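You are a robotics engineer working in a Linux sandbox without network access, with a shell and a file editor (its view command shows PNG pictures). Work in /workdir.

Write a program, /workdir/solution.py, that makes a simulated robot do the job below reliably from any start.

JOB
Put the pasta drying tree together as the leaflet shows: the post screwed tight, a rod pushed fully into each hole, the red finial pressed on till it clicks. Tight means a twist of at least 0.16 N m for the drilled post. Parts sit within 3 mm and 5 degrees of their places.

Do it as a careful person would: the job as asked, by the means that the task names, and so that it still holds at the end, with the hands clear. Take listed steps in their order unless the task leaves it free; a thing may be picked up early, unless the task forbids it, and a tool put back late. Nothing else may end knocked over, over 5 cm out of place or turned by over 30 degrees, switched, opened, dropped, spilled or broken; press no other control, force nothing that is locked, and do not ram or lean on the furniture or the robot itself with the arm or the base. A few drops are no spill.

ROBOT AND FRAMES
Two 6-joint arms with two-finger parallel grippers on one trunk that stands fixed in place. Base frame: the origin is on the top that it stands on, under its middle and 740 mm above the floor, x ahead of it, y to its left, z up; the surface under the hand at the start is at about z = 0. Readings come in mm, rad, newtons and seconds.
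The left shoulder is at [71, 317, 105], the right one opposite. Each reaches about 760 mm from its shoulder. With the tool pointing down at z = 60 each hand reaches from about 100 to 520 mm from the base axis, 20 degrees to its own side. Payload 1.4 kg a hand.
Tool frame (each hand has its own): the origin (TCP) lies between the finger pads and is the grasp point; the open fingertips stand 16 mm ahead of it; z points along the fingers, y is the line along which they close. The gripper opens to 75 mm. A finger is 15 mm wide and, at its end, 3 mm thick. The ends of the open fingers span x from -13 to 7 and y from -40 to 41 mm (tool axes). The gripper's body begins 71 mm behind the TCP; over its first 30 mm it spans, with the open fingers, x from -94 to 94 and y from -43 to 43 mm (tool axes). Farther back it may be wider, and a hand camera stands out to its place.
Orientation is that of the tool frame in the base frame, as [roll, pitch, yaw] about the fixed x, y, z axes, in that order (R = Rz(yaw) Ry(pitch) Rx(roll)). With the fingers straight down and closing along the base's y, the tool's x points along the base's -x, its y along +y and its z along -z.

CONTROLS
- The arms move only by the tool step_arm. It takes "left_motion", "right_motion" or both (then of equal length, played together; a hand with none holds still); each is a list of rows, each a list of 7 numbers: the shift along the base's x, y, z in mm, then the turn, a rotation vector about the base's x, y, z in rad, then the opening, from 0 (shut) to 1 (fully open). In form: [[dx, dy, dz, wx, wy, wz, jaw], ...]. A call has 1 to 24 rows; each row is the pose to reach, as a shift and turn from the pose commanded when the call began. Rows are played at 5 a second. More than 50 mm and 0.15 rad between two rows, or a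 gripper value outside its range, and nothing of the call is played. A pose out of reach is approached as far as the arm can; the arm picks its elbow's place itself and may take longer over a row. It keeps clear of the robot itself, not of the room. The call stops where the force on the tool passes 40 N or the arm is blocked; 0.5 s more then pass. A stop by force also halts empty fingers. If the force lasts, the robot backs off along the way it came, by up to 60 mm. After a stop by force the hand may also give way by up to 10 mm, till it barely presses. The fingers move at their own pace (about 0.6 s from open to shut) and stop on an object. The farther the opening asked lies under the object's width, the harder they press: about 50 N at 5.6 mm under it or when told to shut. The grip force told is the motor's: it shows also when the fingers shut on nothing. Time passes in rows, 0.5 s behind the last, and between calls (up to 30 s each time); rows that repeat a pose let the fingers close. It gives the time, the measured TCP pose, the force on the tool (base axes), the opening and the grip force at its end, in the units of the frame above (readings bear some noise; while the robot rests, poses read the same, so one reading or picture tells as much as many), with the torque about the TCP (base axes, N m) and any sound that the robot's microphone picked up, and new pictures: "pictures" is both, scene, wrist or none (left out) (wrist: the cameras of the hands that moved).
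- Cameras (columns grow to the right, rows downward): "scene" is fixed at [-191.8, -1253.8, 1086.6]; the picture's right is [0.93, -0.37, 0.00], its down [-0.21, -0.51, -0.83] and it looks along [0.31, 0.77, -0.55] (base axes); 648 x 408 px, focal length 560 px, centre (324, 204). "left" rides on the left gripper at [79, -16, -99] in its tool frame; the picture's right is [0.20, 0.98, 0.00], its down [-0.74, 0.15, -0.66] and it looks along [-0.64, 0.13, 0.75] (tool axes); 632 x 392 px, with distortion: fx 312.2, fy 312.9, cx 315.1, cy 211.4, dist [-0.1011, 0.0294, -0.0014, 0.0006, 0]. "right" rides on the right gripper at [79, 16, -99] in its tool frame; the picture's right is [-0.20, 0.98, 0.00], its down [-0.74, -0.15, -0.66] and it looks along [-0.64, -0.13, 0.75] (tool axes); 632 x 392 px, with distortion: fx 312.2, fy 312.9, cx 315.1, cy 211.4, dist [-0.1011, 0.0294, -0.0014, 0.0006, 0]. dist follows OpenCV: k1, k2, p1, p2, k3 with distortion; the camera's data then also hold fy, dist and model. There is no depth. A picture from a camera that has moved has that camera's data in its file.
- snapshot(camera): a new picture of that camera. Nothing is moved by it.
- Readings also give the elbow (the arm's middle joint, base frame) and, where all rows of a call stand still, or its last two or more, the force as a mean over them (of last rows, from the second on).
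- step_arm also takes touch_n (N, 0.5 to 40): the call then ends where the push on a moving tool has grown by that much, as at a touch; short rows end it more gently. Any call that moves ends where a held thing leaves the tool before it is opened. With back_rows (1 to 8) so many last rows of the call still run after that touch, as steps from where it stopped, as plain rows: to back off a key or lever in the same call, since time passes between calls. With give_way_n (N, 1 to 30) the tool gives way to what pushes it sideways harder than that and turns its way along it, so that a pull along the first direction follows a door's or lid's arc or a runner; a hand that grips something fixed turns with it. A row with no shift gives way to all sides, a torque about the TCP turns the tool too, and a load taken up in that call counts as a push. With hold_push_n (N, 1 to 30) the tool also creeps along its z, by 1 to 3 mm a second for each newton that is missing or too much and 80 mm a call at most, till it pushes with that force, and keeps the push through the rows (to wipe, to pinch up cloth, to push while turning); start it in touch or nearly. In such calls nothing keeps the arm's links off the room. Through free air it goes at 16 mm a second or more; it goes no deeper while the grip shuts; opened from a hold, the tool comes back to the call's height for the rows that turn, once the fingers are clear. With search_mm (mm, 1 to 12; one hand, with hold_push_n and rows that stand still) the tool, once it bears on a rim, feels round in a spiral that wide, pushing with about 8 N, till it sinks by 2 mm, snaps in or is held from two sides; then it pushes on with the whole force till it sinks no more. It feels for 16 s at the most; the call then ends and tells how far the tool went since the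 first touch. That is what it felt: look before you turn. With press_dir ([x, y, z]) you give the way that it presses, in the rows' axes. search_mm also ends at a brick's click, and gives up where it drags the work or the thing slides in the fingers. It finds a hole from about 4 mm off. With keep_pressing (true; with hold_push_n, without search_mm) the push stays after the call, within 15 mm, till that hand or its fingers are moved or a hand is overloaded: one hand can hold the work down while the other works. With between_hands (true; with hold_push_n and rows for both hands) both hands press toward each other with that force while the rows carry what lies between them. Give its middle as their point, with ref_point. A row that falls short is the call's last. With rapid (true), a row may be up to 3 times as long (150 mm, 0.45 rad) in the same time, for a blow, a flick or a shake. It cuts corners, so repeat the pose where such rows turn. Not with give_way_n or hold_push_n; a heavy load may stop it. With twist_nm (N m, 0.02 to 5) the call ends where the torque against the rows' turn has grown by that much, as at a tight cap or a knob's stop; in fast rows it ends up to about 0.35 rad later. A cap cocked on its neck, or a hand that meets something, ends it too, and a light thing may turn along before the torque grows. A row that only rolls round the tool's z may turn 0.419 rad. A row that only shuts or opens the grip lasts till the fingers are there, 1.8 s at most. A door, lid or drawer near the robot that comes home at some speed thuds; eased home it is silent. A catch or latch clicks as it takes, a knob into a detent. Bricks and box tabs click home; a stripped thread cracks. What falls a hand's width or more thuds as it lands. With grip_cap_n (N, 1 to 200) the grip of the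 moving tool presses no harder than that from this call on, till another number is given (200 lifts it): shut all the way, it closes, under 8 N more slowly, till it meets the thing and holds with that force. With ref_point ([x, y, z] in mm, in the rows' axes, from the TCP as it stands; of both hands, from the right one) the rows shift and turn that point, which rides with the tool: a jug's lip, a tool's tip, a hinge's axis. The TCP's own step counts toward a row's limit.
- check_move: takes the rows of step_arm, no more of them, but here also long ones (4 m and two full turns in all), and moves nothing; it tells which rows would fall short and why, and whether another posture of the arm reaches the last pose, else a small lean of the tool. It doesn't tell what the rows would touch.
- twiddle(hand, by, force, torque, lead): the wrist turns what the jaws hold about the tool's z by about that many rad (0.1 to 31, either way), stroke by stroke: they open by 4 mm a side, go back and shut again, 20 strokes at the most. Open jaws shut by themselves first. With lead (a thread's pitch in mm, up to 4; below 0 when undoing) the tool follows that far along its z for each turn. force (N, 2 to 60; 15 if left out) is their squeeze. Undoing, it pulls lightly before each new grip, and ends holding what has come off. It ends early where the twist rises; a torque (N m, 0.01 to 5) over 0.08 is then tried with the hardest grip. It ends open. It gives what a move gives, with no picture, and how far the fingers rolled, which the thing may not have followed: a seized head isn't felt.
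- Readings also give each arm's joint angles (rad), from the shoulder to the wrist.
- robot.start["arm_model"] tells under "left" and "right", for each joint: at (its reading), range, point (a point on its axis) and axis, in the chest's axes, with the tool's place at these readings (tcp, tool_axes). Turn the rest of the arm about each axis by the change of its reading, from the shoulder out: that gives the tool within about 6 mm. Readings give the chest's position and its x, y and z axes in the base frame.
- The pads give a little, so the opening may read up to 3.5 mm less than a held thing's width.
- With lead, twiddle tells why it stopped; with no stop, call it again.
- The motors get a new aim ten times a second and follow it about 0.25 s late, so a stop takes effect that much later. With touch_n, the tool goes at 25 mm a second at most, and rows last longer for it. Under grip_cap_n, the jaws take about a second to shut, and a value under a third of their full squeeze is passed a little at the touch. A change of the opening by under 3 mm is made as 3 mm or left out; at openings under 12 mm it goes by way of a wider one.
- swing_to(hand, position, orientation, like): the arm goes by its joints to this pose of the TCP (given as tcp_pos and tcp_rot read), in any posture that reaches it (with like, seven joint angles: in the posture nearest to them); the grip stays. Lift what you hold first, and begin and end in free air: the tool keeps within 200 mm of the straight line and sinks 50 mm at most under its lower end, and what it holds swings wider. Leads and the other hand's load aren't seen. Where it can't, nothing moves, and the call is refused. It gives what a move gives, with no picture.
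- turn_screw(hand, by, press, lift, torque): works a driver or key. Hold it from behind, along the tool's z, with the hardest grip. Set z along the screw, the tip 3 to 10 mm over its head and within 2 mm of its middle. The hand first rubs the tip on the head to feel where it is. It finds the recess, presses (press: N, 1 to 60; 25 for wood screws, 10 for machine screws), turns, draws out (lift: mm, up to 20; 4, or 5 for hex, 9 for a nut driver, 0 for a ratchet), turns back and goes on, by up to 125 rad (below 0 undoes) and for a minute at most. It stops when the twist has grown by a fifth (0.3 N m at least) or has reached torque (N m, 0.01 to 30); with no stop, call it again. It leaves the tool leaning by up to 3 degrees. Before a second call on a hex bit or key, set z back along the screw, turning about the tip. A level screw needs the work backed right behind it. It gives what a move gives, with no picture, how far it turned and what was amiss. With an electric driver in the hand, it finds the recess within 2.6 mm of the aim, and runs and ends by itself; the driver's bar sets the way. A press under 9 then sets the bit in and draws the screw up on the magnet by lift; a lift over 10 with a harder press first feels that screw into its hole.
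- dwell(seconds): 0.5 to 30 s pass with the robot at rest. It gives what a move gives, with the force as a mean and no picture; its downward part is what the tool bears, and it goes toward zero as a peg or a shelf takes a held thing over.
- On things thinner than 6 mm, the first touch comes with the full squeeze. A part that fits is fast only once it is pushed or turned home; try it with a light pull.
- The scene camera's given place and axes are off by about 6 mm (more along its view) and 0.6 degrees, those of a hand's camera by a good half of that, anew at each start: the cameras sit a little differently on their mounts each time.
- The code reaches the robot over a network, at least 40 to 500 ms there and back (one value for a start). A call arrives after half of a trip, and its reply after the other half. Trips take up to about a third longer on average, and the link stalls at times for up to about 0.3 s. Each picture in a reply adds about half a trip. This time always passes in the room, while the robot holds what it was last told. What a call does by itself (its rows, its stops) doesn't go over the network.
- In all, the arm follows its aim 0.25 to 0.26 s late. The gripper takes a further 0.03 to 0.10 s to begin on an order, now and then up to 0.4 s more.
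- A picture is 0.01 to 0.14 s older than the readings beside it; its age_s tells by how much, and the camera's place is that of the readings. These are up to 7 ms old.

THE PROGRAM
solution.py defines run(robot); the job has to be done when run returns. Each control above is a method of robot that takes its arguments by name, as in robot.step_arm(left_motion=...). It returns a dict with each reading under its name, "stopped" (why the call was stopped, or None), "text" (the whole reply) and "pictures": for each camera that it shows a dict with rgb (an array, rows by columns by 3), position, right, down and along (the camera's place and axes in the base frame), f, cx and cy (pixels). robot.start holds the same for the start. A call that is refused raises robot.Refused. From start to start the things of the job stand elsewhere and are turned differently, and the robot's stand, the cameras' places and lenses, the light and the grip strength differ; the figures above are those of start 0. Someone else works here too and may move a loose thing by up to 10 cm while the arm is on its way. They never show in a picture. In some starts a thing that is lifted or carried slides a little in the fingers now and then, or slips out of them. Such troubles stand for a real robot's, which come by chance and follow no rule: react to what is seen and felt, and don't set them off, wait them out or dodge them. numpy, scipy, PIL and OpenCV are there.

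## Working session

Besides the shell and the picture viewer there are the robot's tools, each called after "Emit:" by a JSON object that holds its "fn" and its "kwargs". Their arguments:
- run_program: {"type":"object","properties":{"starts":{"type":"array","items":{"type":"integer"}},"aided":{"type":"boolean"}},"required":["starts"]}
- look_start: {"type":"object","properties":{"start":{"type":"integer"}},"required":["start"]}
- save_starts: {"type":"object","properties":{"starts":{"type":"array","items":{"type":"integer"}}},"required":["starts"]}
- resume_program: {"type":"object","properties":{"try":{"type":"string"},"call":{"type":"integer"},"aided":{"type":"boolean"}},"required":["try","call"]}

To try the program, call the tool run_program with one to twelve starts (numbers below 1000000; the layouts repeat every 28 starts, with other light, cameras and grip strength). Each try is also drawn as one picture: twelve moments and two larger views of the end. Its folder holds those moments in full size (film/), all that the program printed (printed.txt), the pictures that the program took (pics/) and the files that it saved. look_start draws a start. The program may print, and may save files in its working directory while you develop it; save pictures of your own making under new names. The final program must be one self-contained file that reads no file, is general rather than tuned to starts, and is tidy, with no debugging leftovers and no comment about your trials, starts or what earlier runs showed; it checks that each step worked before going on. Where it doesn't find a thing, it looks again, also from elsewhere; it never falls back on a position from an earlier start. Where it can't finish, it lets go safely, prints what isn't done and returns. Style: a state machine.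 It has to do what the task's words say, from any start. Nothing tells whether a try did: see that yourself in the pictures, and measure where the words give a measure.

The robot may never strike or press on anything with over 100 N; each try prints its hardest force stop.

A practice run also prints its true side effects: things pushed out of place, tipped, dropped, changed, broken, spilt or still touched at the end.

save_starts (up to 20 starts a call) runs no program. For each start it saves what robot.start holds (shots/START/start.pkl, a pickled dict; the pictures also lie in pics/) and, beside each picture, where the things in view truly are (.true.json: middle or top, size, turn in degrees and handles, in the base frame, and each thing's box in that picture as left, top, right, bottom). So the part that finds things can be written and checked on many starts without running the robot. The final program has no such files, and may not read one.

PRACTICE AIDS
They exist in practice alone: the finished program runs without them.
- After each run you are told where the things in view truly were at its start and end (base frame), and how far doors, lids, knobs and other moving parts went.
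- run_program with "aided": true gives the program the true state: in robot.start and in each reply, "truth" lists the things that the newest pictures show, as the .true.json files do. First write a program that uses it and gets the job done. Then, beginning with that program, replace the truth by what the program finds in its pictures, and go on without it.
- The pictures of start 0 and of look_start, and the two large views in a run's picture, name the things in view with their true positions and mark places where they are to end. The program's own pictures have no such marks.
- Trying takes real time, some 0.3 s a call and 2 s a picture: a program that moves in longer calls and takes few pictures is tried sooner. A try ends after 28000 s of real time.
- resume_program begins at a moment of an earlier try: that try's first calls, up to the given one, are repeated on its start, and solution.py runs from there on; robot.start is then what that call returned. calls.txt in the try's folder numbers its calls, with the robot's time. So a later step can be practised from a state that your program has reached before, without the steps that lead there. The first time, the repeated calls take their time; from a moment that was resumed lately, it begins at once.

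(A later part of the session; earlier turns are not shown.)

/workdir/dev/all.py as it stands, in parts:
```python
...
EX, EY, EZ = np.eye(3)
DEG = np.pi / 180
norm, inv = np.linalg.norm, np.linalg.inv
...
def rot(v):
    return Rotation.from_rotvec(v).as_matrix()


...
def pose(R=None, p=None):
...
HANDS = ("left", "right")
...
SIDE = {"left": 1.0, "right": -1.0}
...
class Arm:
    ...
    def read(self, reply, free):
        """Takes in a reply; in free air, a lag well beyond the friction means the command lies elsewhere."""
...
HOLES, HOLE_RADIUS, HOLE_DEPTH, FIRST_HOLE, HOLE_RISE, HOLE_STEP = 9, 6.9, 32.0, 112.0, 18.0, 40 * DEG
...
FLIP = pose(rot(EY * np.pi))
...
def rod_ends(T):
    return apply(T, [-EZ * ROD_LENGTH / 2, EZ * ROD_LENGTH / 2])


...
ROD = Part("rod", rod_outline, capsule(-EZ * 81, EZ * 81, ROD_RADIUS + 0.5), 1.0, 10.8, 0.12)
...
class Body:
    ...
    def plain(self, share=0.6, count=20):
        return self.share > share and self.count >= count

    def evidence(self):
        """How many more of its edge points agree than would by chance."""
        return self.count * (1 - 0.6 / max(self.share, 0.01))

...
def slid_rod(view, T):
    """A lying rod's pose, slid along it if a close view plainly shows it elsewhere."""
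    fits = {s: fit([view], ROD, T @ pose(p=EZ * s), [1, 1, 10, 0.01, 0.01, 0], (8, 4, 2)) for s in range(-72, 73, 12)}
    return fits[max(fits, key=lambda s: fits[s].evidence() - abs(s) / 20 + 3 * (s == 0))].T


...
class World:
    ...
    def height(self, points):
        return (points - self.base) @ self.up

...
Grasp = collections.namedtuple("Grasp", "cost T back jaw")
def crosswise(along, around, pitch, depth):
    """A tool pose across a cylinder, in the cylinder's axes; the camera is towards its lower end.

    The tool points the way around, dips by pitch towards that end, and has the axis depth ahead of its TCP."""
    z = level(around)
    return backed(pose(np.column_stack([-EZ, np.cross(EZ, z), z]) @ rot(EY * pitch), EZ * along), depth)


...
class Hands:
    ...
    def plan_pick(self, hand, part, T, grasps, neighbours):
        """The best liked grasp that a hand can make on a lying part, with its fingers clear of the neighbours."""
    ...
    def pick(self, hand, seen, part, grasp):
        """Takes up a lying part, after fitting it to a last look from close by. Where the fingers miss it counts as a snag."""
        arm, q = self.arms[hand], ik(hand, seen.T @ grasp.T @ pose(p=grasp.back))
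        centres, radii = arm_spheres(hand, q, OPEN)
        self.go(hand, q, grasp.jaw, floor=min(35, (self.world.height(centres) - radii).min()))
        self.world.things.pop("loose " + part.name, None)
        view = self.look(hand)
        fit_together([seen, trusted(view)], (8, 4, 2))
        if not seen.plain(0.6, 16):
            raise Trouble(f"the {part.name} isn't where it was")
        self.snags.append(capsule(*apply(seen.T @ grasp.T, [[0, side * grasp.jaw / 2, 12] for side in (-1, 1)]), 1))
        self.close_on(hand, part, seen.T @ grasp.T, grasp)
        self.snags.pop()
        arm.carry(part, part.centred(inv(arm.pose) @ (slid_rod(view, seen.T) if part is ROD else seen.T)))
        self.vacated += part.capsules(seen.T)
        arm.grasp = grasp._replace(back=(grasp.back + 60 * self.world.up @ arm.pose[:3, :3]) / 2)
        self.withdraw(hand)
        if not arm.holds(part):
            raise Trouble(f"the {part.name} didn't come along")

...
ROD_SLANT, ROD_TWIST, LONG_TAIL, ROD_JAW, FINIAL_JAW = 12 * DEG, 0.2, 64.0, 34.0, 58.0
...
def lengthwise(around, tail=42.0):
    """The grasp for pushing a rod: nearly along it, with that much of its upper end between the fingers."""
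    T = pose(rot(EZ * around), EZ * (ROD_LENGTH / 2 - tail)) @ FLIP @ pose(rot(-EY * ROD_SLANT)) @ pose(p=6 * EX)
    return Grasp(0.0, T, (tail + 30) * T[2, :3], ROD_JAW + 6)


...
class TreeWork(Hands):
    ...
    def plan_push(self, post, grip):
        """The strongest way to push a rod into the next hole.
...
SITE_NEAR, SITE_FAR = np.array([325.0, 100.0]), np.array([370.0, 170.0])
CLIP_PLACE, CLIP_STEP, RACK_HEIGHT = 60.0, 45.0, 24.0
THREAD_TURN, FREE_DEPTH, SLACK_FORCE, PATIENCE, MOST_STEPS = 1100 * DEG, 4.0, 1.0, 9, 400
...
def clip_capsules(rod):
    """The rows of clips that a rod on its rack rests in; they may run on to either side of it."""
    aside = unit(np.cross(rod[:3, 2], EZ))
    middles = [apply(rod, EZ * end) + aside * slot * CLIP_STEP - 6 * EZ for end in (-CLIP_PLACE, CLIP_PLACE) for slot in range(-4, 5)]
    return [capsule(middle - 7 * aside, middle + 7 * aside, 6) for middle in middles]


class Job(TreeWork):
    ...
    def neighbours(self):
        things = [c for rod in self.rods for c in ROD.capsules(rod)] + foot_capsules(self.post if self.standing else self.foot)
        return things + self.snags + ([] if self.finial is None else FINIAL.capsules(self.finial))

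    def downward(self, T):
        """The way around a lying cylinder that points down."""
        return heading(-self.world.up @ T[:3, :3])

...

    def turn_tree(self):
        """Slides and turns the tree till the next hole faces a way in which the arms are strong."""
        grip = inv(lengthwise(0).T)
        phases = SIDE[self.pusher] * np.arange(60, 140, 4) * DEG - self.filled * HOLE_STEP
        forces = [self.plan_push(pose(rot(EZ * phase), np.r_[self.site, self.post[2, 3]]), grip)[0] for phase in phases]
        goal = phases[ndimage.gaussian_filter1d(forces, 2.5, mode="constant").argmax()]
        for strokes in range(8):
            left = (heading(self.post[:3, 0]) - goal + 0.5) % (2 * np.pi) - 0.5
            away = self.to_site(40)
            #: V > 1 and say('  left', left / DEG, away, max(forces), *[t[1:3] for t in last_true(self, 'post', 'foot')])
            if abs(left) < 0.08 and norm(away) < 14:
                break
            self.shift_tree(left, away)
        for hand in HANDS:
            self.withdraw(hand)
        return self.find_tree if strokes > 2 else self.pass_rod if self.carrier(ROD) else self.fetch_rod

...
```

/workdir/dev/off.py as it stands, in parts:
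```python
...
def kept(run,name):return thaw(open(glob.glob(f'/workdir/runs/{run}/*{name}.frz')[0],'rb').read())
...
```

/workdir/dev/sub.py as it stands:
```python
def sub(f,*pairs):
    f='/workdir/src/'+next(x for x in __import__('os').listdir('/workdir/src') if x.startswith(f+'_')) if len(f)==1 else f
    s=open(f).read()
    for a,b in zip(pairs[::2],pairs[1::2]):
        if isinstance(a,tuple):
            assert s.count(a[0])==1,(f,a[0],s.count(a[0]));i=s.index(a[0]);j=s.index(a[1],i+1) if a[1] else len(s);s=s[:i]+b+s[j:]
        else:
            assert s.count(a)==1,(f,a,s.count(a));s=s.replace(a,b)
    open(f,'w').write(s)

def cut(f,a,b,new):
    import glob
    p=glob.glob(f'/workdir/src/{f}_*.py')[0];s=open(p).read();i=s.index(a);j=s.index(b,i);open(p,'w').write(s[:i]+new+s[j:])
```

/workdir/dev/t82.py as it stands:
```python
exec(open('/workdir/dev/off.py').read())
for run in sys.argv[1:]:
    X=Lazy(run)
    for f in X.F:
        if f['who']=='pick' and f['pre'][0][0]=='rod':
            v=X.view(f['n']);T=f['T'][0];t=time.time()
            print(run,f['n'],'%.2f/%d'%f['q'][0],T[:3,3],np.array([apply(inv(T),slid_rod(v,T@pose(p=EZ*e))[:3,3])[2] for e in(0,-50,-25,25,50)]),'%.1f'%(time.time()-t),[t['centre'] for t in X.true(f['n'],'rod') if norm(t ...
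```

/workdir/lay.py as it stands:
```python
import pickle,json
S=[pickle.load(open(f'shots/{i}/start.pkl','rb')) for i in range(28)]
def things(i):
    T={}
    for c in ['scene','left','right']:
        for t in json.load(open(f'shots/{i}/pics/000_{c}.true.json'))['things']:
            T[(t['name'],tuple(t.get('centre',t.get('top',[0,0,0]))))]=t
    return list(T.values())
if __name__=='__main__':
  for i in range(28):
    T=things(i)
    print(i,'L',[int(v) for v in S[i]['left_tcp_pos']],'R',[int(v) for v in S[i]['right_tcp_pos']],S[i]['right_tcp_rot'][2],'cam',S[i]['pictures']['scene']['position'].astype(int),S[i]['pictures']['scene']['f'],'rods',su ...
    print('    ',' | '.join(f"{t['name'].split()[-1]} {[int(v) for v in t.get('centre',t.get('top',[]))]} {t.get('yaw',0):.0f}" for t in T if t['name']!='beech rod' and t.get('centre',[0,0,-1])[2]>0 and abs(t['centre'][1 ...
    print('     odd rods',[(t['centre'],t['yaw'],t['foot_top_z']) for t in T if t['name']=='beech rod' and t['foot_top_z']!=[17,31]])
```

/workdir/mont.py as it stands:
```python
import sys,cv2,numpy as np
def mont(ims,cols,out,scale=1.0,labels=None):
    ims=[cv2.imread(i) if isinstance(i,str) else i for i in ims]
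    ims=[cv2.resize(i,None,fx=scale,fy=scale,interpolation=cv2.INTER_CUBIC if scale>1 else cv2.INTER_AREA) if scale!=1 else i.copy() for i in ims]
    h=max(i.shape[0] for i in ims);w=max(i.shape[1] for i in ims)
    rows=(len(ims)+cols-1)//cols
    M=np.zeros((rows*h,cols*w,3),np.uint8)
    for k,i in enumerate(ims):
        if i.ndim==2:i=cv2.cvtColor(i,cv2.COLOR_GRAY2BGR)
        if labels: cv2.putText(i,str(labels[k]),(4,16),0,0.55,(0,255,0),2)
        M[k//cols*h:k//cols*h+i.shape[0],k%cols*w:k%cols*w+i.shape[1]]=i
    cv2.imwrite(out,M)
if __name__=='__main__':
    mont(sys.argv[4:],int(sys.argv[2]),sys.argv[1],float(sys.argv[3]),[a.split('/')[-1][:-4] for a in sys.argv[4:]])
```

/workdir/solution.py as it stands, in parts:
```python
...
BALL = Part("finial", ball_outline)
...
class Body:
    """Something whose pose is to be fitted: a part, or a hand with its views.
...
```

```bash
cd /workdir && python3 - <<'E'
exec(open('dev/sub.py').read())
sub('e','fits[s].evidence() - abs(s) / 20 + 3 * (s == 0))','fits[s].evidence() - abs(s) / 40)')
E
for r in 045_start12 044_start44 041_start32 045_start8 045_start14 041_start39; do python3 dev/t82.py $r > /tmp/$r.txt & done; wait; cat /tmp/045_start12.txt /tmp/044_start44.txt /tmp/041_start32.txt /tmp/045_start8.txt /tmp/045_start14.txt /tmp/041_start39.txt | sed 's/\] *[0-9.]* \[\[.*/]/; s/\[[^]]*\]//' | awk '{printf "%s | ", $0} NR%2==0{print ""}'; nproc
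```

```text
045_start12 267 1.00/59  [-0.  -0.1 -0.1 -0.  -0. ] | 045_start12 322 1.00/59  [-0.  -0.1 -0.1 -0.   0. ] | 
045_start12 375 1.00/59  [-0.  -0.1 -0.   0.   0. ] | 045_start12 429 1.00/59  [-0.  -0.1 -0.   0.   0. ] | 
045_start12 480 1.00/60  [-0.  -0.1 -0.  -0.   0. ] | 045_start12 539 1.00/60  [0.  0.  0.  0.1 0.1] | 
045_start12 599 1.00/60  [-0.  -0.1 -0.1 -0.  -0. ] | 045_start12 654 1.00/60  [-0.  -0.1 -0.1 -0.  -0. ] | 
045_start12 704 1.00/60  [-0.1 -0.1 -0.1 -0.1 -0. ] | 045_start12 782 0.75/46  [48.4 18.8 48.4 48.4 48.4] | 
044_start44 214 1.00/56  [-0.  -0.1 -0.   0.   0. ] | 044_start44 269 1.00/55  [-0.  -0.1 -0.  -0.   0. ] | 
044_start44 323 1.00/55  [ 0. -0. -0.  0.  0.] | 044_start44 377 1.00/55  [-0.1 -0.1 -0.1 -0.1 -0. ] | 
044_start44 451 1.00/58  [ 0.  -0.6 -0.6  0.6  0.7] | 044_start44 512 1.00/56  [-0.1 -0.1 -0.1 -0.  -0. ] | 
044_start44 575 1.00/59  [0.1 0.  0.1 0.1 0.1] | 044_start44 639 1.00/58  [0.1 0.  0.1 0.1 0.1] | 
044_start44 701 1.00/58  [ 0.  -0.  -0.   0.   0.1] | 041_start32 227 1.00/61  [0.1 0.  0.  0.1 0.1] | 
041_start32 281 1.00/60  [0.1 0.  0.  0.1 0.1] | 041_start32 335 1.00/60  [0.1 0.  0.  0.1 0.1] | 
041_start32 390 1.00/59  [0.1 0.  0.  0.1 0.1] | 041_start32 446 1.00/60  [-0.1 -0.1 -0.1 -0.1 -0. ] | 
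041_start32 507 1.00/61  [-0.1 -0.1 -0.1 -0.  -0. ] | 041_start32 569 1.00/60  [-0.  -0.1 -0.  -0.   0. ] | 
041_start32 638 1.00/58  [-0.  -0.1 -0.   0.   0. ] | 041_start32 702 1.00/60  [-0.  -0.1 -0.1 -0.   0. ] | 
045_start8 237 1.00/58  [-0.1 -0.1 -0.1 -0.  -0. ] | 045_start8 297 1.00/59  [-0.1 -0.1 -0.1 -0.  -0. ] | 
045_start8 350 1.00/58  [-0.  -0.1 -0.1 -0.  -0. ] | 045_start8 405 1.00/58  [-0.  -0.1 -0.1 -0.  -0. ] | 
045_start8 462 1.00/59  [-0. -0. -0.  0.  0.] | 045_start8 525 1.00/59  [-0.  -0.1 -0.   0.   0. ] | 
045_start8 587 1.00/59  [ 0. -0. -0.  0.  0.] | 045_start8 689 1.00/59  [-0.  -0.1 -0.1 -0.   0. ] | 
045_start8 704 1.00/59  [-21.5 -21.1 -21.5 -21.5 -21.5] | 045_start8 776 1.00/59  [-0.1 -0.1 -0.1 -0.  -0. ] | 
045_start8 825 1.00/59  [-0.1 -0.1 -0.1 -0.  -0. ] | 045_start8 897 1.00/57  [ 0. -0. -0.  0.  0.] | 
045_start8 984 1.00/57  [-0.1 -0.1 -0.1 -0.1 -0. ] | 045_start8 1043 0.88/50  [50.5 -0.4 50.5 50.4 50.5] | 
045_start8 1199 1.00/60  [ 0.1 -0.5 -0.5  0.6  0.7] | 045_start14 239 1.00/58  [-0.1 -0.1 -0.1 -0.  -0. ] | 
045_start14 291 1.00/57  [-0.  -0.1 -0.1 -0.   0. ] | 045_start14 342 1.00/58  [-0.1 -0.1  0.1 -0.  -0. ] | 
045_start14 393 1.00/58  [-0.1 -0.1 -0.1 -0.1 -0. ] | 045_start14 445 1.00/58  [-0.  -0.1 -0.   0.   0. ] | 
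045_start14 496 1.00/58  [-0. -0. -0. -0.  0.] | 045_start14 548 1.00/58  [ 0.  -0.   0.   0.1  0.1] | 
045_start14 605 1.00/58  [0.1 0.  0.  0.1 0.1] | 045_start14 620 1.00/57  [0.1 0.1 0.1 0.2 0.2] | 
045_start14 693 0.46/25  [-60.7 -63.6 -60.7 -38.9 -11.2] 2.5 [] | 045_start14 709 0.41/24  [ -79.7 -119.9  -88.5  -31.4  -31.4] | 
045_start14 727 1.00/59  [-0.2 -0.2 -0.2 -0.2 -0.1] | 041_start39 321 1.00/58  [-0.1 -0.1 -0.1 -0.1 -0. ] | 
041_start39 374 1.00/57  [-0.  -0.1 -0.1 -0.  -0. ] | 041_start39 426 1.00/58  [-0.1 -0.1 -0.1 -0.1 -0. ] | 
041_start39 494 1.00/58  [-0.1 -0.1 -0.1 -0.1 -0.1] | 041_start39 545 1.00/60  [-0.  -0.1 -0.1  0.6  0.6] | 
041_start39 595 1.00/60  [ 0.2  0.1 -0.4  0.2  0.3] | 041_start39 649 1.00/63  [ 0.8 -0.3  0.7  0.9  1.2] | 
041_start39 702 1.00/58  [-0.  -0.1 -0.1 -0.   0. ] | 041_start39 764 1.00/59  [-0.  -0.1 -0.1 -0.  -0. ] | 
2
```

```bash
cd /workdir && python3 - <<'E'
exec(open('dev/sub.py').read())
sub('g','if part is ROD else seen.T)))','if part is ROD and not seen.plain(0.97) else seen.T)))')
sub('i','''    def turn_tree(self):
        """Slides and turns the tree till the next hole faces a way in which the arms are strong."""
        grip = inv(lengthwise(0).T)
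        phases = SIDE[self.pusher] * np.arange(60, 140, 4) * DEG - self.filled * HOLE_STEP
        forces = [self.plan_push(pose(rot(EZ * phase), np.r_[self.site, self.post[2, 3]]), grip)[0] for phase in phases]
        goal = phases[ndimage.gaussian_filter1d(forces, 2.5, mode="constant").argmax()]
''','''    def best_heading(self, site):
        """The force that the arms can bring to the next hole with the tree at a site, and the tree's heading for it."""
        grip = inv(lengthwise(0).T)
        phases = SIDE[self.pusher] * np.arange(60, 140, 4) * DEG - self.filled * HOLE_STEP
        forces = [self.plan_push(pose(rot(EZ * phase), np.r_[site, self.post[2, 3]]), grip)[0] for phase in phases]
        forces = ndimage.gaussian_filter1d(forces, 2.5, mode="constant")
        return forces.max(), phases[forces.argmax()]

    def turn_tree(self):
        """Slides and turns the tree till the next hole faces a way in which the arms are strong."""
        force, goal = self.best_heading(self.site)
        if force < 12:
            self.site = max(np.array(SPARE_SITES) * [1, SIDE[self.holder]], key=lambda site: self.best_heading(site)[0])
            force, goal = self.best_heading(self.site)
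''',"away, max(forces), *","away, force, *",
'''CLIP_PLACE, CLIP_STEP,''','''SPARE_SITES = list(itertools.product((315.0, 340.0, 365.0), (105.0, 135.0, 165.0)))
CLIP_PLACE, CLIP_STEP,''')
E
cat dry; (time ./dry 12 8 ) 2>&1 | tail -30 | cut -c1-200
```

```text
#!/bin/bash
cd /workdir; export OMP_NUM_THREADS=1; echo "$@" | tr ' ' '\n' | timeout 570 xargs -P2 -n1 python3 dev/dry.py 2>&1 | uniq -c | sed 's/^ *//' | cut -c1-220
1                                ~~~~~~~~~~~^^^^^^^^^^^^^^^^^^^^^^^^^^^^^^^^^^^^^^^^^^^^^^^^^^^^^^^^
1   File "/workdir/dev/all.py", line 1675, in search
1     found = finder(views)
1   File "/workdir/dev/all.py", line 2585, in <lambda>
1     self.finial, self.decoys = self.search(lambda views: find_ball(views, decoys), self.last_seen).T, decoys
1                                                          ~~~~~~~~~^^^^^^^^^^^^^^^
1 TypeError: <lambda>() takes 1 positional argument but 2 were given
1    ! fetch_finial 9 the finial isn't where it was [('fetch_finial', 2596)]
1 12 FAIL [28, 30, 30, 27, 27, 27, 27, 27, 26, 28] pass -1 back 0 find 3 sim 1099 cpu 48
1 Traceback (most recent call last):
1   File "/workdir/dev/dry.py", line 59, in <module>
1     C[st.__name__]+=1;st=J.step(st)
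1                          ~~~~~~^^^^
1   File "/workdir/dev/all.py", line 2724, in step
1     state = state()
1   File "/workdir/dev/all.py", line 2585, in fetch_finial
1     self.finial, self.decoys = self.search(lambda views: find_ball(views, decoys), self.last_seen).T, decoys
1                                ~~~~~~~~~~~^^^^^^^^^^^^^^^^^^^^^^^^^^^^^^^^^^^^^^^^^^^^^^^^^^^^^^^^
1   File "/workdir/dev/all.py", line 1675, in search
1     found = finder(views)
1   File "/workdir/dev/all.py", line 2585, in <lambda>
1     self.finial, self.decoys = self.search(lambda views: find_ball(views, decoys), self.last_seen).T, decoys
1                                                          ~~~~~~~~~^^^^^^^^^^^^^^^
1 TypeError: <lambda>() takes 1 positional argument but 2 were given
1    ! fetch_finial 9 the finial isn't where it was [('fetch_finial', 2596)]
1 8 FAIL [28, 28, 28, 28, 28, 28, 28, 28, 28, 28] pass -1 back 0 find 3 sim 1187 cpu 53

real	0m53.854s
user	1m36.650s
sys	0m2.549s
```

```bash
cd /workdir && cat > dev/t86.py <<'E'
exec(open('/workdir/dev/off.py').read())
for run,cp,n in(('045_start8','cp_687_fetch_rod',0),('045_start14','cp_603_fetch_rod',0)):
    J0=kept(run,'cp_54_fetch_post');J=kept(run,cp);W=J.world
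    J.snags=[c for rod in J0.rods if W.height(np.array(rod_ends(rod))).min()>RACK_HEIGHT-5 for c in clip_capsules(rod)]
    J.vacated=[]
    for rods in [J.rods,J0.rods]:
      for i,T in enumerate(rods):
        J.rods=rods[:i]+rods[i+1:];t=time.time();out=[]
        for hand in HANDS:
            grasps = [Grasp(abs(along) / 30 + 1.5 * abs(lean) + abs(pitch),
                            end @ crosswise(along, J.downward(T @ end) + lean, pitch, 7.5), -60 * EZ, ROD_JAW)
                      for end in (np.eye(4), FLIP) for along in (0, -20, 20, -38, 38, -58, 58)
                      for lean in (0, -0.2, 0.2, -0.4, 0.4) for pitch in (0, -0.25, 0.25, -0.5, 0.5)]
            g=J.plan_pick(hand,ROD,T,grasps,J.neighbours());out.append(g and (round(g.cost,2),g.T[:3,3].round(),(T@g.T)[:3,2].round(2).tolist()))
        print(run,T[:3,3],W.height(T[:3,3]).round(),out,'%.1f'%(time.time()-t))
    print(J.best_heading(J.site))
E
python3 dev/t86.py
```

```text
045_start8 [234.5 265.1  12.9] 15.0 [(1.27, array([-0.,  7., 38.]), [-0.02, -0.0, -1.0]), (2.37, array([ -3.,   6., -42.]), [0.31, 0.48, -0.82])] 0.3
045_start8 [259.8 353.5  11.8] 14.0 [(0.0, array([-0.,  7., -0.]), [-0.02, -0.0, -1.0]), None] 0.1
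045_start8 [234.5 265.1  12.9] 15.0 [(1.27, array([-0.,  7., 38.]), [-0.02, -0.0, -1.0]), (2.37, array([ -3.,   6., -42.]), [0.31, 0.48, -0.82])] 0.3
045_start8 [294.9 153.1  21.9] 25.0 [(0.0, array([0., 7., 0.]), [-0.03, -0.0, -1.0]), (0.25, array([ 0.,  7., -2.]), [0.22, -0.0, -0.98])] 0.0
045_start8 [ 381.9 -390.5   17.9] 22.0 [None, (0.0, array([-0.,  7.,  0.]), [-0.12, -0.01, -0.99])] 0.1
045_start8 [404.2 211.2   8.4] 14.0 [(0.0, array([-0.,  7.,  0.]), [-0.02, -0.01, -1.0]), (np.float64(3.64), array([  1.,   6., -42.]), [0.19, 0.46, -0.87])] 0.1
045_start8 [ 289.  -438.2   22.2] 24.0 [None, (0.0, array([0., 7., 0.]), [-0.03, -0.0, -1.0])] 0.1
045_start8 [ 288.8 -483.1   22.2] 24.0 [None, (0.0, array([0., 7., 0.]), [-0.03, -0.0, -1.0])] 0.1
045_start8 [ 290.6 -348.2   22.4] 25.0 [None, (0.0, array([0., 7., 0.]), [-0.04, -0.0, -1.0])] 0.1
045_start8 [295.4 198.   20.9] 24.0 [(0.0, array([0., 7., 0.]), [-0.02, -0.0, -1.0]), (0.55, array([-1.,  7., -2.]), [0.23, 0.19, -0.96])] 0.1
045_start8 [259.8 353.5  11.8] 14.0 [(0.0, array([-0.,  7., -0.]), [-0.02, -0.0, -1.0]), None] 0.1
(np.float64(27.678916286756902), np.float64(-3.0019663134302466))
045_start14 [311.5 -82.3  11.6] 16.0 [(1.47, array([ 1.,  6., 16.]), [0.46, -0.16, -0.87]), (0.67, array([ 0.,  7., 20.]), [-0.02, -0.0, -1.0])] 0.2
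045_start14 [ 248.1 -235.7   23.9] 27.0 [(0.6, array([3., 7., 0.]), [-0.05, -0.39, -0.92]), (0.0, array([0., 7., 0.]), [-0.06, -0.0, -1.0])] 0.0
045_start14 [249.2 536.9  20.7] 25.0 [(0.0, array([0., 7., 0.]), [-0.03, -0.0, -1.0]), None] 0.1
045_start14 [359.9 565.    8.3] 15.0 [(np.float64(0.83), array([ -0.,   7., -20.]), [-0.02, -0.01, -1.0]), None] 0.1
045_start14 [311.5 -82.3  11.6] 16.0 [(1.47, array([ 1.,  6., 16.]), [0.46, -0.16, -0.87]), (0.67, array([ 0.,  7., 20.]), [-0.02, -0.0, -1.0])] 0.2
045_start14 [249.6 582.1  21.1] 26.0 [(0.0, array([0., 7., 0.]), [-0.02, -0.0, -1.0]), None] 0.1
045_start14 [248.5 446.8  21.4] 26.0 [(0.0, array([-0.,  7.,  0.]), [-0.03, -0.0, -1.0]), None] 0.1
045_start14 [248.  401.7  21. ] 25.0 [(0.0, array([0., 7., 0.]), [-0.03, -0.0, -1.0]), None] 0.1
045_start14 [ 244.1 -146.8   21.6] 25.0 [(0.25, array([ 0.,  7., -2.]), [0.23, 0.01, -0.97]), (0.0, array([0., 7., 0.]), [-0.02, -0.0, -1.0])] 0.1
045_start14 [ 248.1 -235.7   23.9] 27.0 [(0.6, array([3., 7., 0.]), [-0.05, -0.39, -0.92]), (0.0, array([0., 7., 0.]), [-0.06, -0.0, -1.0])] 0.1
045_start14 [ 245.9 -191.6   21.7] 25.0 [(0.3, array([2., 7., 0.]), [-0.0, -0.2, -0.98]), (0.0, array([0., 7., 0.]), [-0.01, -0.0, -1.0])] 0.1
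(np.float64(26.487298370941968), np.float64(-6.632251157578452))
```

```bash
cd /workdir && grep -n "find_ball" -B1 -A3 dev/dry.py | cut -c1-260
```

```text
28-grain_turn=lambda a,b:(1.0*(J.screwed>1400*DEG),1);foot_grain=lambda *a:0
29:find_foot=lambda v,n=0:Body(FOOT,pose(p=J.post[:3,3]),1);find_ball=lambda v:Body(BALL,FIN,1);with_collar=lambda v,c:Body(BALL,FIN,1)
30-find_lying_post=lambda v:Body(POST,P0,1)
31-hole_contrast=lambda *a:[0];vote=lambda *a:np.ones(3);rod_contrast=lambda v,p,w:(np.zeros(p.shape[:-1]),0)
32-Job.best_rods=lambda s,v:[pose(frame_along(EX),[330,-SIDE[s.holder]*200,24])]
```

```bash
cd /workdir && python3 - <<'E'
s=open('dev/dry.py').read()
s=s.replace("find_ball=lambda v:Body(BALL,FIN,1);","find_ball=lambda v,d=():(lambda b:(b.__dict__.update(share=1,count=99),b)[1])(Body(BALL,FIN,1));")
open('dev/dry.py','w').write(s)
E
./dry 12 8 | tail; cat dev/job.py | head -70; python3 build.py dev/job.py 8000 V=2; python3 dev/names.py solution.py
```

```text
1 The tree is put together.
1 12 done [28, 30, 30, 27, 27, 27, 27, 27, 26, 28] pass 2 back 0 find 2 sim 1141 cpu 56
1 The tree is put together.
1 8 done [28, 28, 28, 28, 28, 28, 28, 28, 28, 28] pass 2 back 0 find 2 sim 1255 cpu 62

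LOG = []; FORCE0 = 0; SKIP_RODS = 0; STOP = None; FIRST = None
def _tracer(J):
    """Logs chosen locals whenever chosen lines have run."""
    import sys, linecache
def _wrap(cls, name, after):
    f = getattr(cls, name)
    def g(s, *a, **k):
        r = f(s, *a, **k); after(s, r, *a, **k); return r
    setattr(cls, name, g)
def _n(rig): return rig.robot.first + len(rig.robot.log) - 1
_fit = fit_together; FITS = []; _J = []
def fit_together(bodies, reaches):
    import sys
    caller = sys._getframe(1); who = caller.f_code.co_name
    if who in ('fit', 'fit_widely'): caller = caller.f_back; who = caller.f_code.co_name
    if who in ('find_foot', 'find_lying_post', 'rod_from_streak', 'find_ball', '<listcomp>'): return _fit(bodies, reaches)
    T0 = [b.T for b in bodies]; pre = [(b.part and b.part.name, b.T, b.spread, b.about, [(v.tag, v.camera, v.doubt) for v in b.views], [bodies.index(m) for m in b.moved_by]) for b in bodies]
    _fit(bodies, reaches)
    FITS.append(dict(n=_n(_J[0].rig), who=who, pre=pre, filled=_J[0].filled, reaches=reaches, T=[b.T for b in bodies], q=[(b.share, b.count) for b in bodies],
                     pics=[(v.tag, [v.project(moved_outline(b.T, b.part.outline(apply(inv(b.T), v.eye)))[:, 0]).astype(np.float32) for b in bodies if b.part]) for c in bodies for v in c.views]))
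    if not QUIET: _tell(who, bodies, T0)
QUIET = []; _wide = fit_widely
def fit_widely(bodies, reaches, shifts):
    import sys
    T0 = [b.T for b in bodies]; QUIET.append(1); n = len(FITS); _wide(bodies, reaches, shifts); QUIET.clear()
    del FITS[n + 1:]; FITS[-1].update(who=sys._getframe(1).f_code.co_name, T=[b.T for b in bodies], q=[(b.share, b.count) for b in bodies], pics=[(v.tag, [v.project(moved_outline(b.T, b.part.outline(apply(inv(b.T), v.eye)))[:, 0]).astype(np.float32) for b in bodies if b.part]) for c in bodies for v in c.views])
    _tell(sys._getframe(1).f_code.co_name, bodies, T0)
def _tell(who, bodies, T0):
    if V > 2 or min([b.share for b in bodies if b.part][:1]) < .7: say('   fit', _n(_J[0].rig), who, *['%s %.2f/%d %s' % (b.part.name, b.share, b.count, apply(b.T, b.about) - apply(T, b.about)) for b, T in zip(bodies, T0) if b.part][:2])
_look = Rig.look; VIEWS = {}
def _look2(s, hand, margin=3):
    v = _look(s, hand, margin); v.tag = len(s.robot.log) - 1; o = s.arms[OTHER[hand]]; VIEWS[v.tag] = (hand, s.arms[hand].pose, s.arms[hand].width, v.camera, o.q, o.width); return v
Rig.look = _look2
_wrap(Rig, 'creep', lambda s, r, hand, T, out, point: V > 2 and say('   creep', _n(s), apply(s.arms[hand].pose, point) - apply(T, point)))
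_wrap(TreeWork, 'stroke', lambda s, r, hand, plan, *a, **k: V > 1 + (not s.tight) and say('  stroke', _n(s.rig), hand, np.r_[plan[0], plan[1]] * [1 / DEG, 1, 1 / DEG, 1]))
_wrap(Hands, 'close_on', lambda s, r, hand, part, T, g: V > 2 and say('   closed', _n(s.rig), hand, part.name, s.arms[hand].width, (inv(T) @ s.arms[hand].pose)[:3, 3]))
def last_true(J, *names):
    r = next((r for k, _, r in J.rig.robot.log[::-1] if k == 'snapshot'), {})
    return [(t['name'][-4:], t['centre'], t.get('yaw'), t.get('tilt')) for t in r.get('truth', []) if any(n in t['name'] for n in names) and 'board' not in t['name']]
def experiment(robot, J):
    if J is None: J = Job(robot); J.state = 'survey'
    _J.append(J); J.state = FIRST or J.state
    try:
        for i in range(600):
            if J.state is None or (STOP and i and STOP(J)): break
            t = time.process_time(); name = J.state
            nxt = J.step(getattr(J, name)) if hasattr(J, 'step') else getattr(J, name)()
            J.state = nxt and nxt.__name__
            if SKIP_RODS and J.state == 'turn_tree': J.state = 'press_finial' if J.crowned else 'pass_finial' if J.carrier(FINIAL) else 'fetch_finial'
            keep('cp_%d_%s' % (_n(J.rig), J.state), J); say('>', name, _n(J.rig), 't%d' % J.rig.reply['time'], 'r%d' % (time.time() - robot.t0))
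    finally:
        pickle.dump((FITS, VIEWS), open('fits.pkl', 'wb'))
V = 2
unknown self attrs []
```

Emit:
{"fn": "run_program", "kwargs": {"starts": [5,6,13]}}

```text
start 5: the program ran to its end; ended at 1805 s after 844 calls; force stops 0; side effects: none; picture: runs/046_start5/film.png
truly, at the start (base frame, mm): pasta tree foot middle [366.0, 237.0, 20.0], turned 155.0 degrees; beech rod middle [318.0, 407.0, 24.0], turned 5.0 degrees; beech rod middle [314.0, 452.0, 24.0], turned 5.0 degrees; beech rod middle [310.0, 497.0, 24.0], turned 5.0 degrees; beech rod middle [305.0, 542.0, 24.0], turned 5.0 degrees; beech rod middle [423.0, 585.0, 14.0], turned 108.0 degrees; beech rod middle [328.0, -99.0, 24.0], turned 3.0 degrees; beech rod middle [331.0, -144.0, 24.0], turned 3.0 degrees; beech rod middle [303.0, -192.0, 22.0], turned -2.0 degrees; beech rod middle [335.0, -234.0, 24.0], turned 3.0 degrees; drilled post middle [368.0, -32.0, 35.0], turned -87.0 degrees; red finial middle [506.0, 452.0, 26.0], turned 78.0 degrees; left rod board middle [349.0, 510.0, 12.0], turned -85.0 degrees; right rod board middle [370.0, -126.0, 18.0], turned -87.0 degrees; pasta tree leaflet middle [671.0, -142.0, 133.0], turned -93.0 degrees
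truly, at the end (base frame, mm): pasta tree foot middle [371.0, 178.0, 20.0], turned -115.0 degrees; beech rod middle [384.0, 105.0, 136.0], turned 101.0 degrees; beech rod middle [428.0, 131.0, 154.0], turned 141.0 degrees; beech rod middle [445.0, 181.0, 172.0], turned -177.0 degrees; beech rod middle [427.0, 226.0, 190.0], turned -139.0 degrees; beech rod middle [333.0, 242.0, 226.0], turned -60.0 degrees; beech rod middle [383.0, 251.0, 208.0], turned 81.0 degrees; beech rod middle [301.0, 203.0, 244.0], turned 161.0 degrees; beech rod middle [301.0, 153.0, 261.0], turned -161.0 degrees; beech rod middle [337.0, 112.0, 280.0], turned -117.0 degrees; drilled post middle [371.0, 178.0, 168.0], turned 11.0 degrees; red finial middle [371.0, 178.0, 317.0], turned -168.0 degrees; left rod board middle [348.0, 510.0, 12.0], turned -84.0 degrees; right rod board middle [369.0, -126.0, 18.0], turned -87.0 degrees
Trouble: the rod stands out.
Trouble: the rod stands out.
The tree is put together.

start 6: the program ran to its end; ended at 2258 s after 922 calls; force stops 0; side effects: none; picture: runs/046_start6/film.png
truly, at the start (base frame, mm): pasta tree foot middle [320.0, -89.0, 20.0], turned 92.0 degrees; beech rod middle [338.0, 187.0, 24.0], turned 18.0 degrees; beech rod middle [324.0, 230.0, 24.0], turned 18.0 degrees; beech rod middle [310.0, 273.0, 24.0], turned 18.0 degrees; beech rod middle [297.0, 316.0, 24.0], turned 18.0 degrees; beech rod middle [283.0, 359.0, 24.0], turned 18.0 degrees; beech rod middle [300.0, -346.0, 24.0], turned 0.0 degrees; beech rod middle [300.0, -391.0, 24.0], turned 0.0 degrees; beech rod middle [300.0, -436.0, 24.0], turned 0.0 degrees; beech rod middle [300.0, -481.0, 24.0], turned 0.0 degrees; drilled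 post middle [343.0, -279.0, 35.0], turned -90.0 degrees; red finial middle [462.0, 325.0, 26.0], turned -25.0 degrees; left rod board middle [346.0, 294.0, 12.0], turned -72.0 degrees; right rod board middle [340.0, -375.0, 18.0], turned -90.0 degrees; pasta tree leaflet middle [630.0, -430.0, 133.0], turned -90.0 degrees; yellow t-shirt middle [548.0, -51.0, 32.0], its own corners (two of the hem, then the upper outer ends) [[469.0, -55.0, 1.0], [541.0, -47.0, 1.0], [597.0, -149.0, 1.0], [493.0, 26.0, 1.0]], the middle of its top edge [632.0, -73.0, 5.0], 21% lying open
truly, at the end (base frame, mm): pasta tree foot middle [324.0, -95.0, 20.0], turned -3.0 degrees; beech rod middle [341.0, -167.0, 208.0], turned -77.0 degrees; beech rod middle [383.0, -140.0, 226.0], turned -37.0 degrees; beech rod middle [398.0, -91.0, 244.0], turned -177.0 degrees; beech rod middle [380.0, -46.0, 261.0], turned 41.0 degrees; beech rod middle [334.0, -22.0, 280.0], turned 82.0 degrees; beech rod middle [283.0, -33.0, 136.0], turned -57.0 degrees; beech rod middle [253.0, -74.0, 154.0], turned -17.0 degrees; beech rod middle [257.0, -127.0, 172.0], turned 25.0 degrees; beech rod middle [289.0, -161.0, 190.0], turned 62.0 degrees; drilled post middle [324.0, -95.0, 168.0], turned -147.0 degrees; red finial middle [324.0, -95.0, 317.0], turned 172.0 degrees; right rod board middle [340.0, -375.0, 18.0], turned -90.0 degrees; left rod board middle [345.0, 296.0, 12.0], turned -72.0 degrees; t-shirt leaflet middle [229.0, -445.0, -123.0], turned -90.0 degrees; pasta tree leaflet middle [630.0, -430.0, 133.0], turned -90.0 degrees
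Trouble: the rod has no hold in its hole.
The tree is put together.

start 13: the program ran to its end; ended at 1822 s after 851 calls; force stops 0; side effects: none; picture: runs/046_start13/film.png
truly, at the start (base frame, mm): pasta tree foot middle [325.0, -129.0, 20.0], turned 3.0 degrees; beech rod middle [382.0, 140.0, 24.0], turned 15.0 degrees; beech rod middle [370.0, 184.0, 24.0], turned 15.0 degrees; beech rod middle [359.0, 227.0, 24.0], turned 15.0 degrees; beech rod middle [347.0, 271.0, 24.0], turned 15.0 degrees; beech rod middle [336.0, 314.0, 24.0], turned 15.0 degrees; beech rod middle [350.0, -396.0, 24.0], turned 0.0 degrees; beech rod middle [350.0, -441.0, 24.0], turned 0.0 degrees; beech rod middle [350.0, -486.0, 24.0], turned 0.0 degrees; beech rod middle [350.0, -531.0, 24.0], turned 0.0 degrees; drilled post middle [393.0, -329.0, 35.0], turned -90.0 degrees; red finial middle [517.0, 270.0, 26.0], turned -105.0 degrees; left rod board middle [395.0, 247.0, 12.0], turned -75.0 degrees; right rod board middle [390.0, -425.0, 18.0], turned -90.0 degrees; yellow t-shirt middle [598.0, -101.0, 32.0], its own corners (two of the hem, then the upper outer ends) [[519.0, -105.0, 1.0], [591.0, -97.0, 1.0], [647.0, -199.0, 1.0], [543.0, -24.0, 1.0]], the middle of its top edge [682.0, -123.0, 5.0], 21% lying open; pasta tree leaflet middle [694.0, -464.0, 133.0], turned -90.0 degrees
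truly, at the end (base frame, mm): pasta tree foot middle [327.0, -106.0, 20.0], turned -84.0 degrees; beech rod middle [346.0, -178.0, 208.0], turned -75.0 degrees; beech rod middle [388.0, -148.0, 226.0], turned 146.0 degrees; beech rod middle [401.0, -100.0, 244.0], turned -175.0 degrees; beech rod middle [380.0, -54.0, 262.0], turned -136.0 degrees; beech rod middle [334.0, -32.0, 280.0], turned 85.0 degrees; beech rod middle [285.0, -45.0, 136.0], turned -55.0 degrees; beech rod middle [256.0, -87.0, 154.0], turned -15.0 degrees; beech rod middle [261.0, -139.0, 172.0], turned 27.0 degrees; beech rod middle [296.0, -173.0, 190.0], turned 65.0 degrees; drilled post middle [327.0, -106.0, 168.0], turned -145.0 degrees; red finial middle [327.0, -106.0, 317.0], turned 79.0 degrees; right rod board middle [390.0, -425.0, 18.0], turned -90.0 degrees; left rod board middle [395.0, 249.0, 12.0], turned -76.0 degrees
Trouble: a move ended early (out of reach).
The tree is put together.
```

```bash
cd /workdir && ls runs/046_start5 | grep -v "^cp_"; cat > dev/judge.py <<'E'
"""judge.py: paste 'truly, at the end' lines on stdin."""
import re,sys,numpy as np
for line in sys.stdin:
    T=[(n.strip(),np.array(eval(p)),float(y)) for n,p,y in re.findall(r'([a-z -]+) middle (\[[^]]*\]), turned (-?[\d.]+)',line)]
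    if not T:continue
    post=[t for t in T if 'post' in t[0]][0];out=[]
    for n,p,y in sorted([t for t in T if t[0]=='beech rod'],key=lambda t:t[1][2]):
        k=round((p[2]-136)/18);a=np.radians(post[2]-90+40*k);d=p[:2]-post[1][:2]
        out.append('%d:r%+.0f s%+.0f z%+.0f y%+.0f'%(k,d@[np.cos(a),np.sin(a)]-74,d@[-np.sin(a),np.cos(a)],p[2]-136-18*k,(y-np.degrees(a)+90)%180-90))
    print(len(out),'|'.join(out),'post z',post[1][2],'finial',[t[1]-post[1] for t in T if 'finial' in t[0]])
E
python3 dev/judge.py <<'E'
beech rod middle [384.0, 105.0, 136.0], turned 101.0 degrees; beech rod middle [428.0, 131.0, 154.0], turned 141.0 degrees; beech rod middle [445.0, 181.0, 172.0], turned -177.0 degrees; beech rod middle [427.0, 226.0, 190.0], turned -139.0 degrees; beech rod middle [333.0, 242.0, 226.0], turned -60.0 degrees; beech rod middle [383.0, 251.0, 208.0], turned 81.0 degrees; beech rod middle [301.0, 203.0, 244.0], turned 161.0 degrees; beech rod middle [301.0, 153.0, 261.0], turned -161.0 degrees; beech rod middle [337.0, 112.0, 280.0], turned -117.0 degrees; drilled post middle [371.0, 178.0, 168.0], turned 11.0 degrees; red finial middle [371.0, 178.0, 317.0], turned -168.0 degrees
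beech rod middle [341.0, -167.0, 208.0], turned -77.0 degrees; beech rod middle [383.0, -140.0, 226.0], turned -37.0 degrees; beech rod middle [398.0, -91.0, 244.0], turned -177.0 degrees; beech rod middle [380.0, -46.0, 261.0], turned 41.0 degrees; beech rod middle [334.0, -22.0, 280.0], turned 82.0 degrees; beech rod middle [283.0, -33.0, 136.0], turned -57.0 degrees; beech rod middle [253.0, -74.0, 154.0], turned -17.0 degrees; beech rod middle [257.0, -127.0, 172.0], turned 25.0 degrees; beech rod middle [289.0, -161.0, 190.0], turned 62.0 degrees; drilled post middle [324.0, -95.0, 168.0], turned -147.0 degrees; red finial middle [324.0, -95.0, 317.0], turned 172.0 degrees
beech rod middle [346.0, -178.0, 208.0], turned -75.0 degrees; beech rod middle [388.0, -148.0, 226.0], turned 146.0 degrees; beech rod middle [401.0, -100.0, 244.0], turned -175.0 degrees; beech rod middle [380.0, -54.0, 262.0], turned -136.0 degrees; beech rod middle [334.0, -32.0, 280.0], turned 85.0 degrees; beech rod middle [285.0, -45.0, 136.0], turned -55.0 degrees; beech rod middle [256.0, -87.0, 154.0], turned -15.0 degrees; beech rod middle [261.0, -139.0, 172.0], turned 27.0 degrees; beech rod middle [296.0, -173.0, 190.0], turned 65.0 degrees; drilled post middle [327.0, -106.0, 168.0], turned -145.0 degrees; red finial middle [327.0, -106.0, 317.0], turned 79.0 degrees
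E
for s in 5 6 13; do echo == $s; grep -n "TROUBLE\|racked\|^  rod \|gap \[" runs/046_start$s/out.txt | cut -c1-200; tail -1 runs/046_start$s/out.txt; done
```

```text
calls.txt
film
film.png
fits.pkl
log.pkl
out.txt
pics
printed.txt
solution.py
9 0:r+0 s-1 z+0 y+0|1:r-0 s-1 z+0 y+0|2:r+0 s+2 z+0 y+2|3:r-0 s-1 z+0 y+0|4:r-0 s-0 z+0 y+0|5:r+0 s-0 z+0 y-1|6:r+0 s-1 z+0 y+0|7:r+0 s-2 z-1 y-2|8:r+0 s+2 z+0 y+2 post z 168.0 finial [array([  0.,   0., 149.])]
9 0:r+0 s+1 z+0 y+0|1:r+0 s+1 z+0 y+0|2:r+0 s+3 z+0 y+2|3:r+1 s-1 z+0 y-1|4:r-0 s+0 z+0 y+0|5:r+0 s-0 z+0 y+0|6:r+0 s+0 z+0 y+0|7:r+0 s-2 z-1 y-2|8:r-0 s-1 z+0 y-1 post z 168.0 finial [array([  0.,   0., 149.])]
9 0:r+0 s-1 z+0 y+0|1:r-1 s+0 z+0 y+0|2:r-0 s+2 z+0 y+2|3:r-0 s+0 z+0 y+0|4:r+0 s-0 z+0 y+0|5:r+0 s+1 z+0 y+1|6:r+0 s-0 z+0 y+0|7:r+0 s-1 z+0 y-1|8:r+0 s-1 z+0 y+0 post z 168.0 finial [array([  0.,   0., 149.])]
== 5
1:  racked 7 [[17.0, 12.0], [26.0, 23.0], [35.0, 13.0], [24.0, 22.0], [25.0, 24.0], [25.0, 23.0], [24.0, 23.0], [25.0, 23.0], [27.0, 22.0]]
47:  rod 268 0 needed 14.0 of 28.72 proud [3.7 6.9] 0.9 []
48:  TROUBLE 268 the rod stands out []
55:  rod 288 0 needed 17.0 of 28.72 proud [0.  1.9] 0.9 []
73:  rod 340 1 needed 20.0 of 28.72 proud [0.  1.1] 0.9 []
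90:  rod 394 2 needed 26.0 of 28.72 proud [ 0.  13.9  1.1] 0.4 []
106:  rod 445 3 needed 26.0 of 26.5 proud [0.  0.2] 0.9 []
122:  rod 500 4 needed 23.0 of 26.51 proud [ 0.  10.7  3.7] 0.4 []
123:  TROUBLE 500 the rod stands out []
130:  rod 524 4 needed 28.0 of 26.57 proud [2.4 1.5] 0.9 []
146:  rod 573 5 needed 17.0 of 26.69 proud [0.  1.4] 0.9 []
164:  rod 631 6 needed 38.0 of 27.42 proud [ 0.  14.   3.1] 0.4 []
181:  rod 691 7 needed 26.0 of 27.16 proud [0.  0.1] 0.9 []
199:  rod 754 8 needed 17.0 of 28.72 proud [0.  0.4] 0.9 []
222:   gap [0.1 0.2 1. ] []
228:   gap [ 0.1  0.2 -0.3] []
> finish 844 t1805 r3893
== 6
1:  racked 9 [[26.0, 23.0], [26.0, 24.0], [25.0, 23.0], [27.0, 26.0], [27.0, 26.0], [27.0, 23.0], [28.0, 26.0], [28.0, 25.0], [27.0, 26.0]]
45:  rod 264 0 needed 20.0 of 28.72 proud [0.  2.5] 0.9 []
66:  rod 320 1 needed 20.0 of 28.25 proud [0.  2.2] 0.9 []
86:  rod 374 2 needed 23.0 of 28.24 proud [0.9 1.6] 0.9 []
108:  rod 448 3 needed 26.0 of 28.42 proud [0.1 6.1 2.2] 0.4 []
128:  rod 512 4 needed 20.0 of 28.63 proud [0.3 1.5] 0.9 []
148:  TROUBLE 565 the rod has no hold in its hole [('push_rod', 2498)]
163:  rod 604 5 needed 23.0 of 28.03 proud [0.9 2.3] 0.9 []
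182:  rod 673 6 needed 26.0 of 28.72 proud [0.  0.9] 0.9 []
203:  rod 749 7 needed 26.0 of 27.63 proud [0.  1.6] 0.9 []
220:  rod 810 8 needed 23.0 of 28.72 proud [ 0.  -0.5] 0.9 []
261:   gap [0.1 0.2 1.5] []
265:   gap [-0.   0.1  0.2] []
> finish 922 t2258 r4932
== 13
1:  racked 9 [[25.0, 23.0], [25.0, 23.0], [25.0, 23.0], [26.0, 24.0], [26.0, 23.0], [25.0, 23.0], [28.0, 23.0], [26.0, 24.0], [26.0, 24.0]]
44:  rod 255 0 needed 14.0 of 28.72 proud [0.  2.9] 0.9 []
70:  rod 325 1 needed 17.0 of 28.72 proud [0.1 1.3] 0.9 []
92:  rod 380 2 needed 20.0 of 28.72 proud [0.  1.7] 0.9 []
112:  rod 439 3 needed 35.0 of 28.72 proud [ 0.  -0.3] 0.9 []
134:  rod 498 4 needed 17.0 of 28.72 proud [ 0.  -0.3] 0.9 []
155:  rod 562 5 needed 20.0 of 28.96 proud [ 0.  -0.5] 0.9 []
175:  rod 628 6 needed 23.0 of 28.94 proud [0.  0.4] 0.4 []
198:  rod 702 7 needed 20.0 of 28.93 proud [0.  1.3] 0.9 []
215:  rod 762 8 needed 20.0 of 28.72 proud [ 0.  -1.8] 0.9 []
227:  TROUBLE 801 a move ended early (out of reach) [('pass_finial', 2631), ('pass_over', 2380), ('hand_over', 1796), ('go', 1637), ('follow', 669), ('play', 654)]
240:   gap [-0.3 -0.3  1.3] []
243:   gap [-0.  -0.3  0.1] []
> finish 851 t1821 r3820
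```

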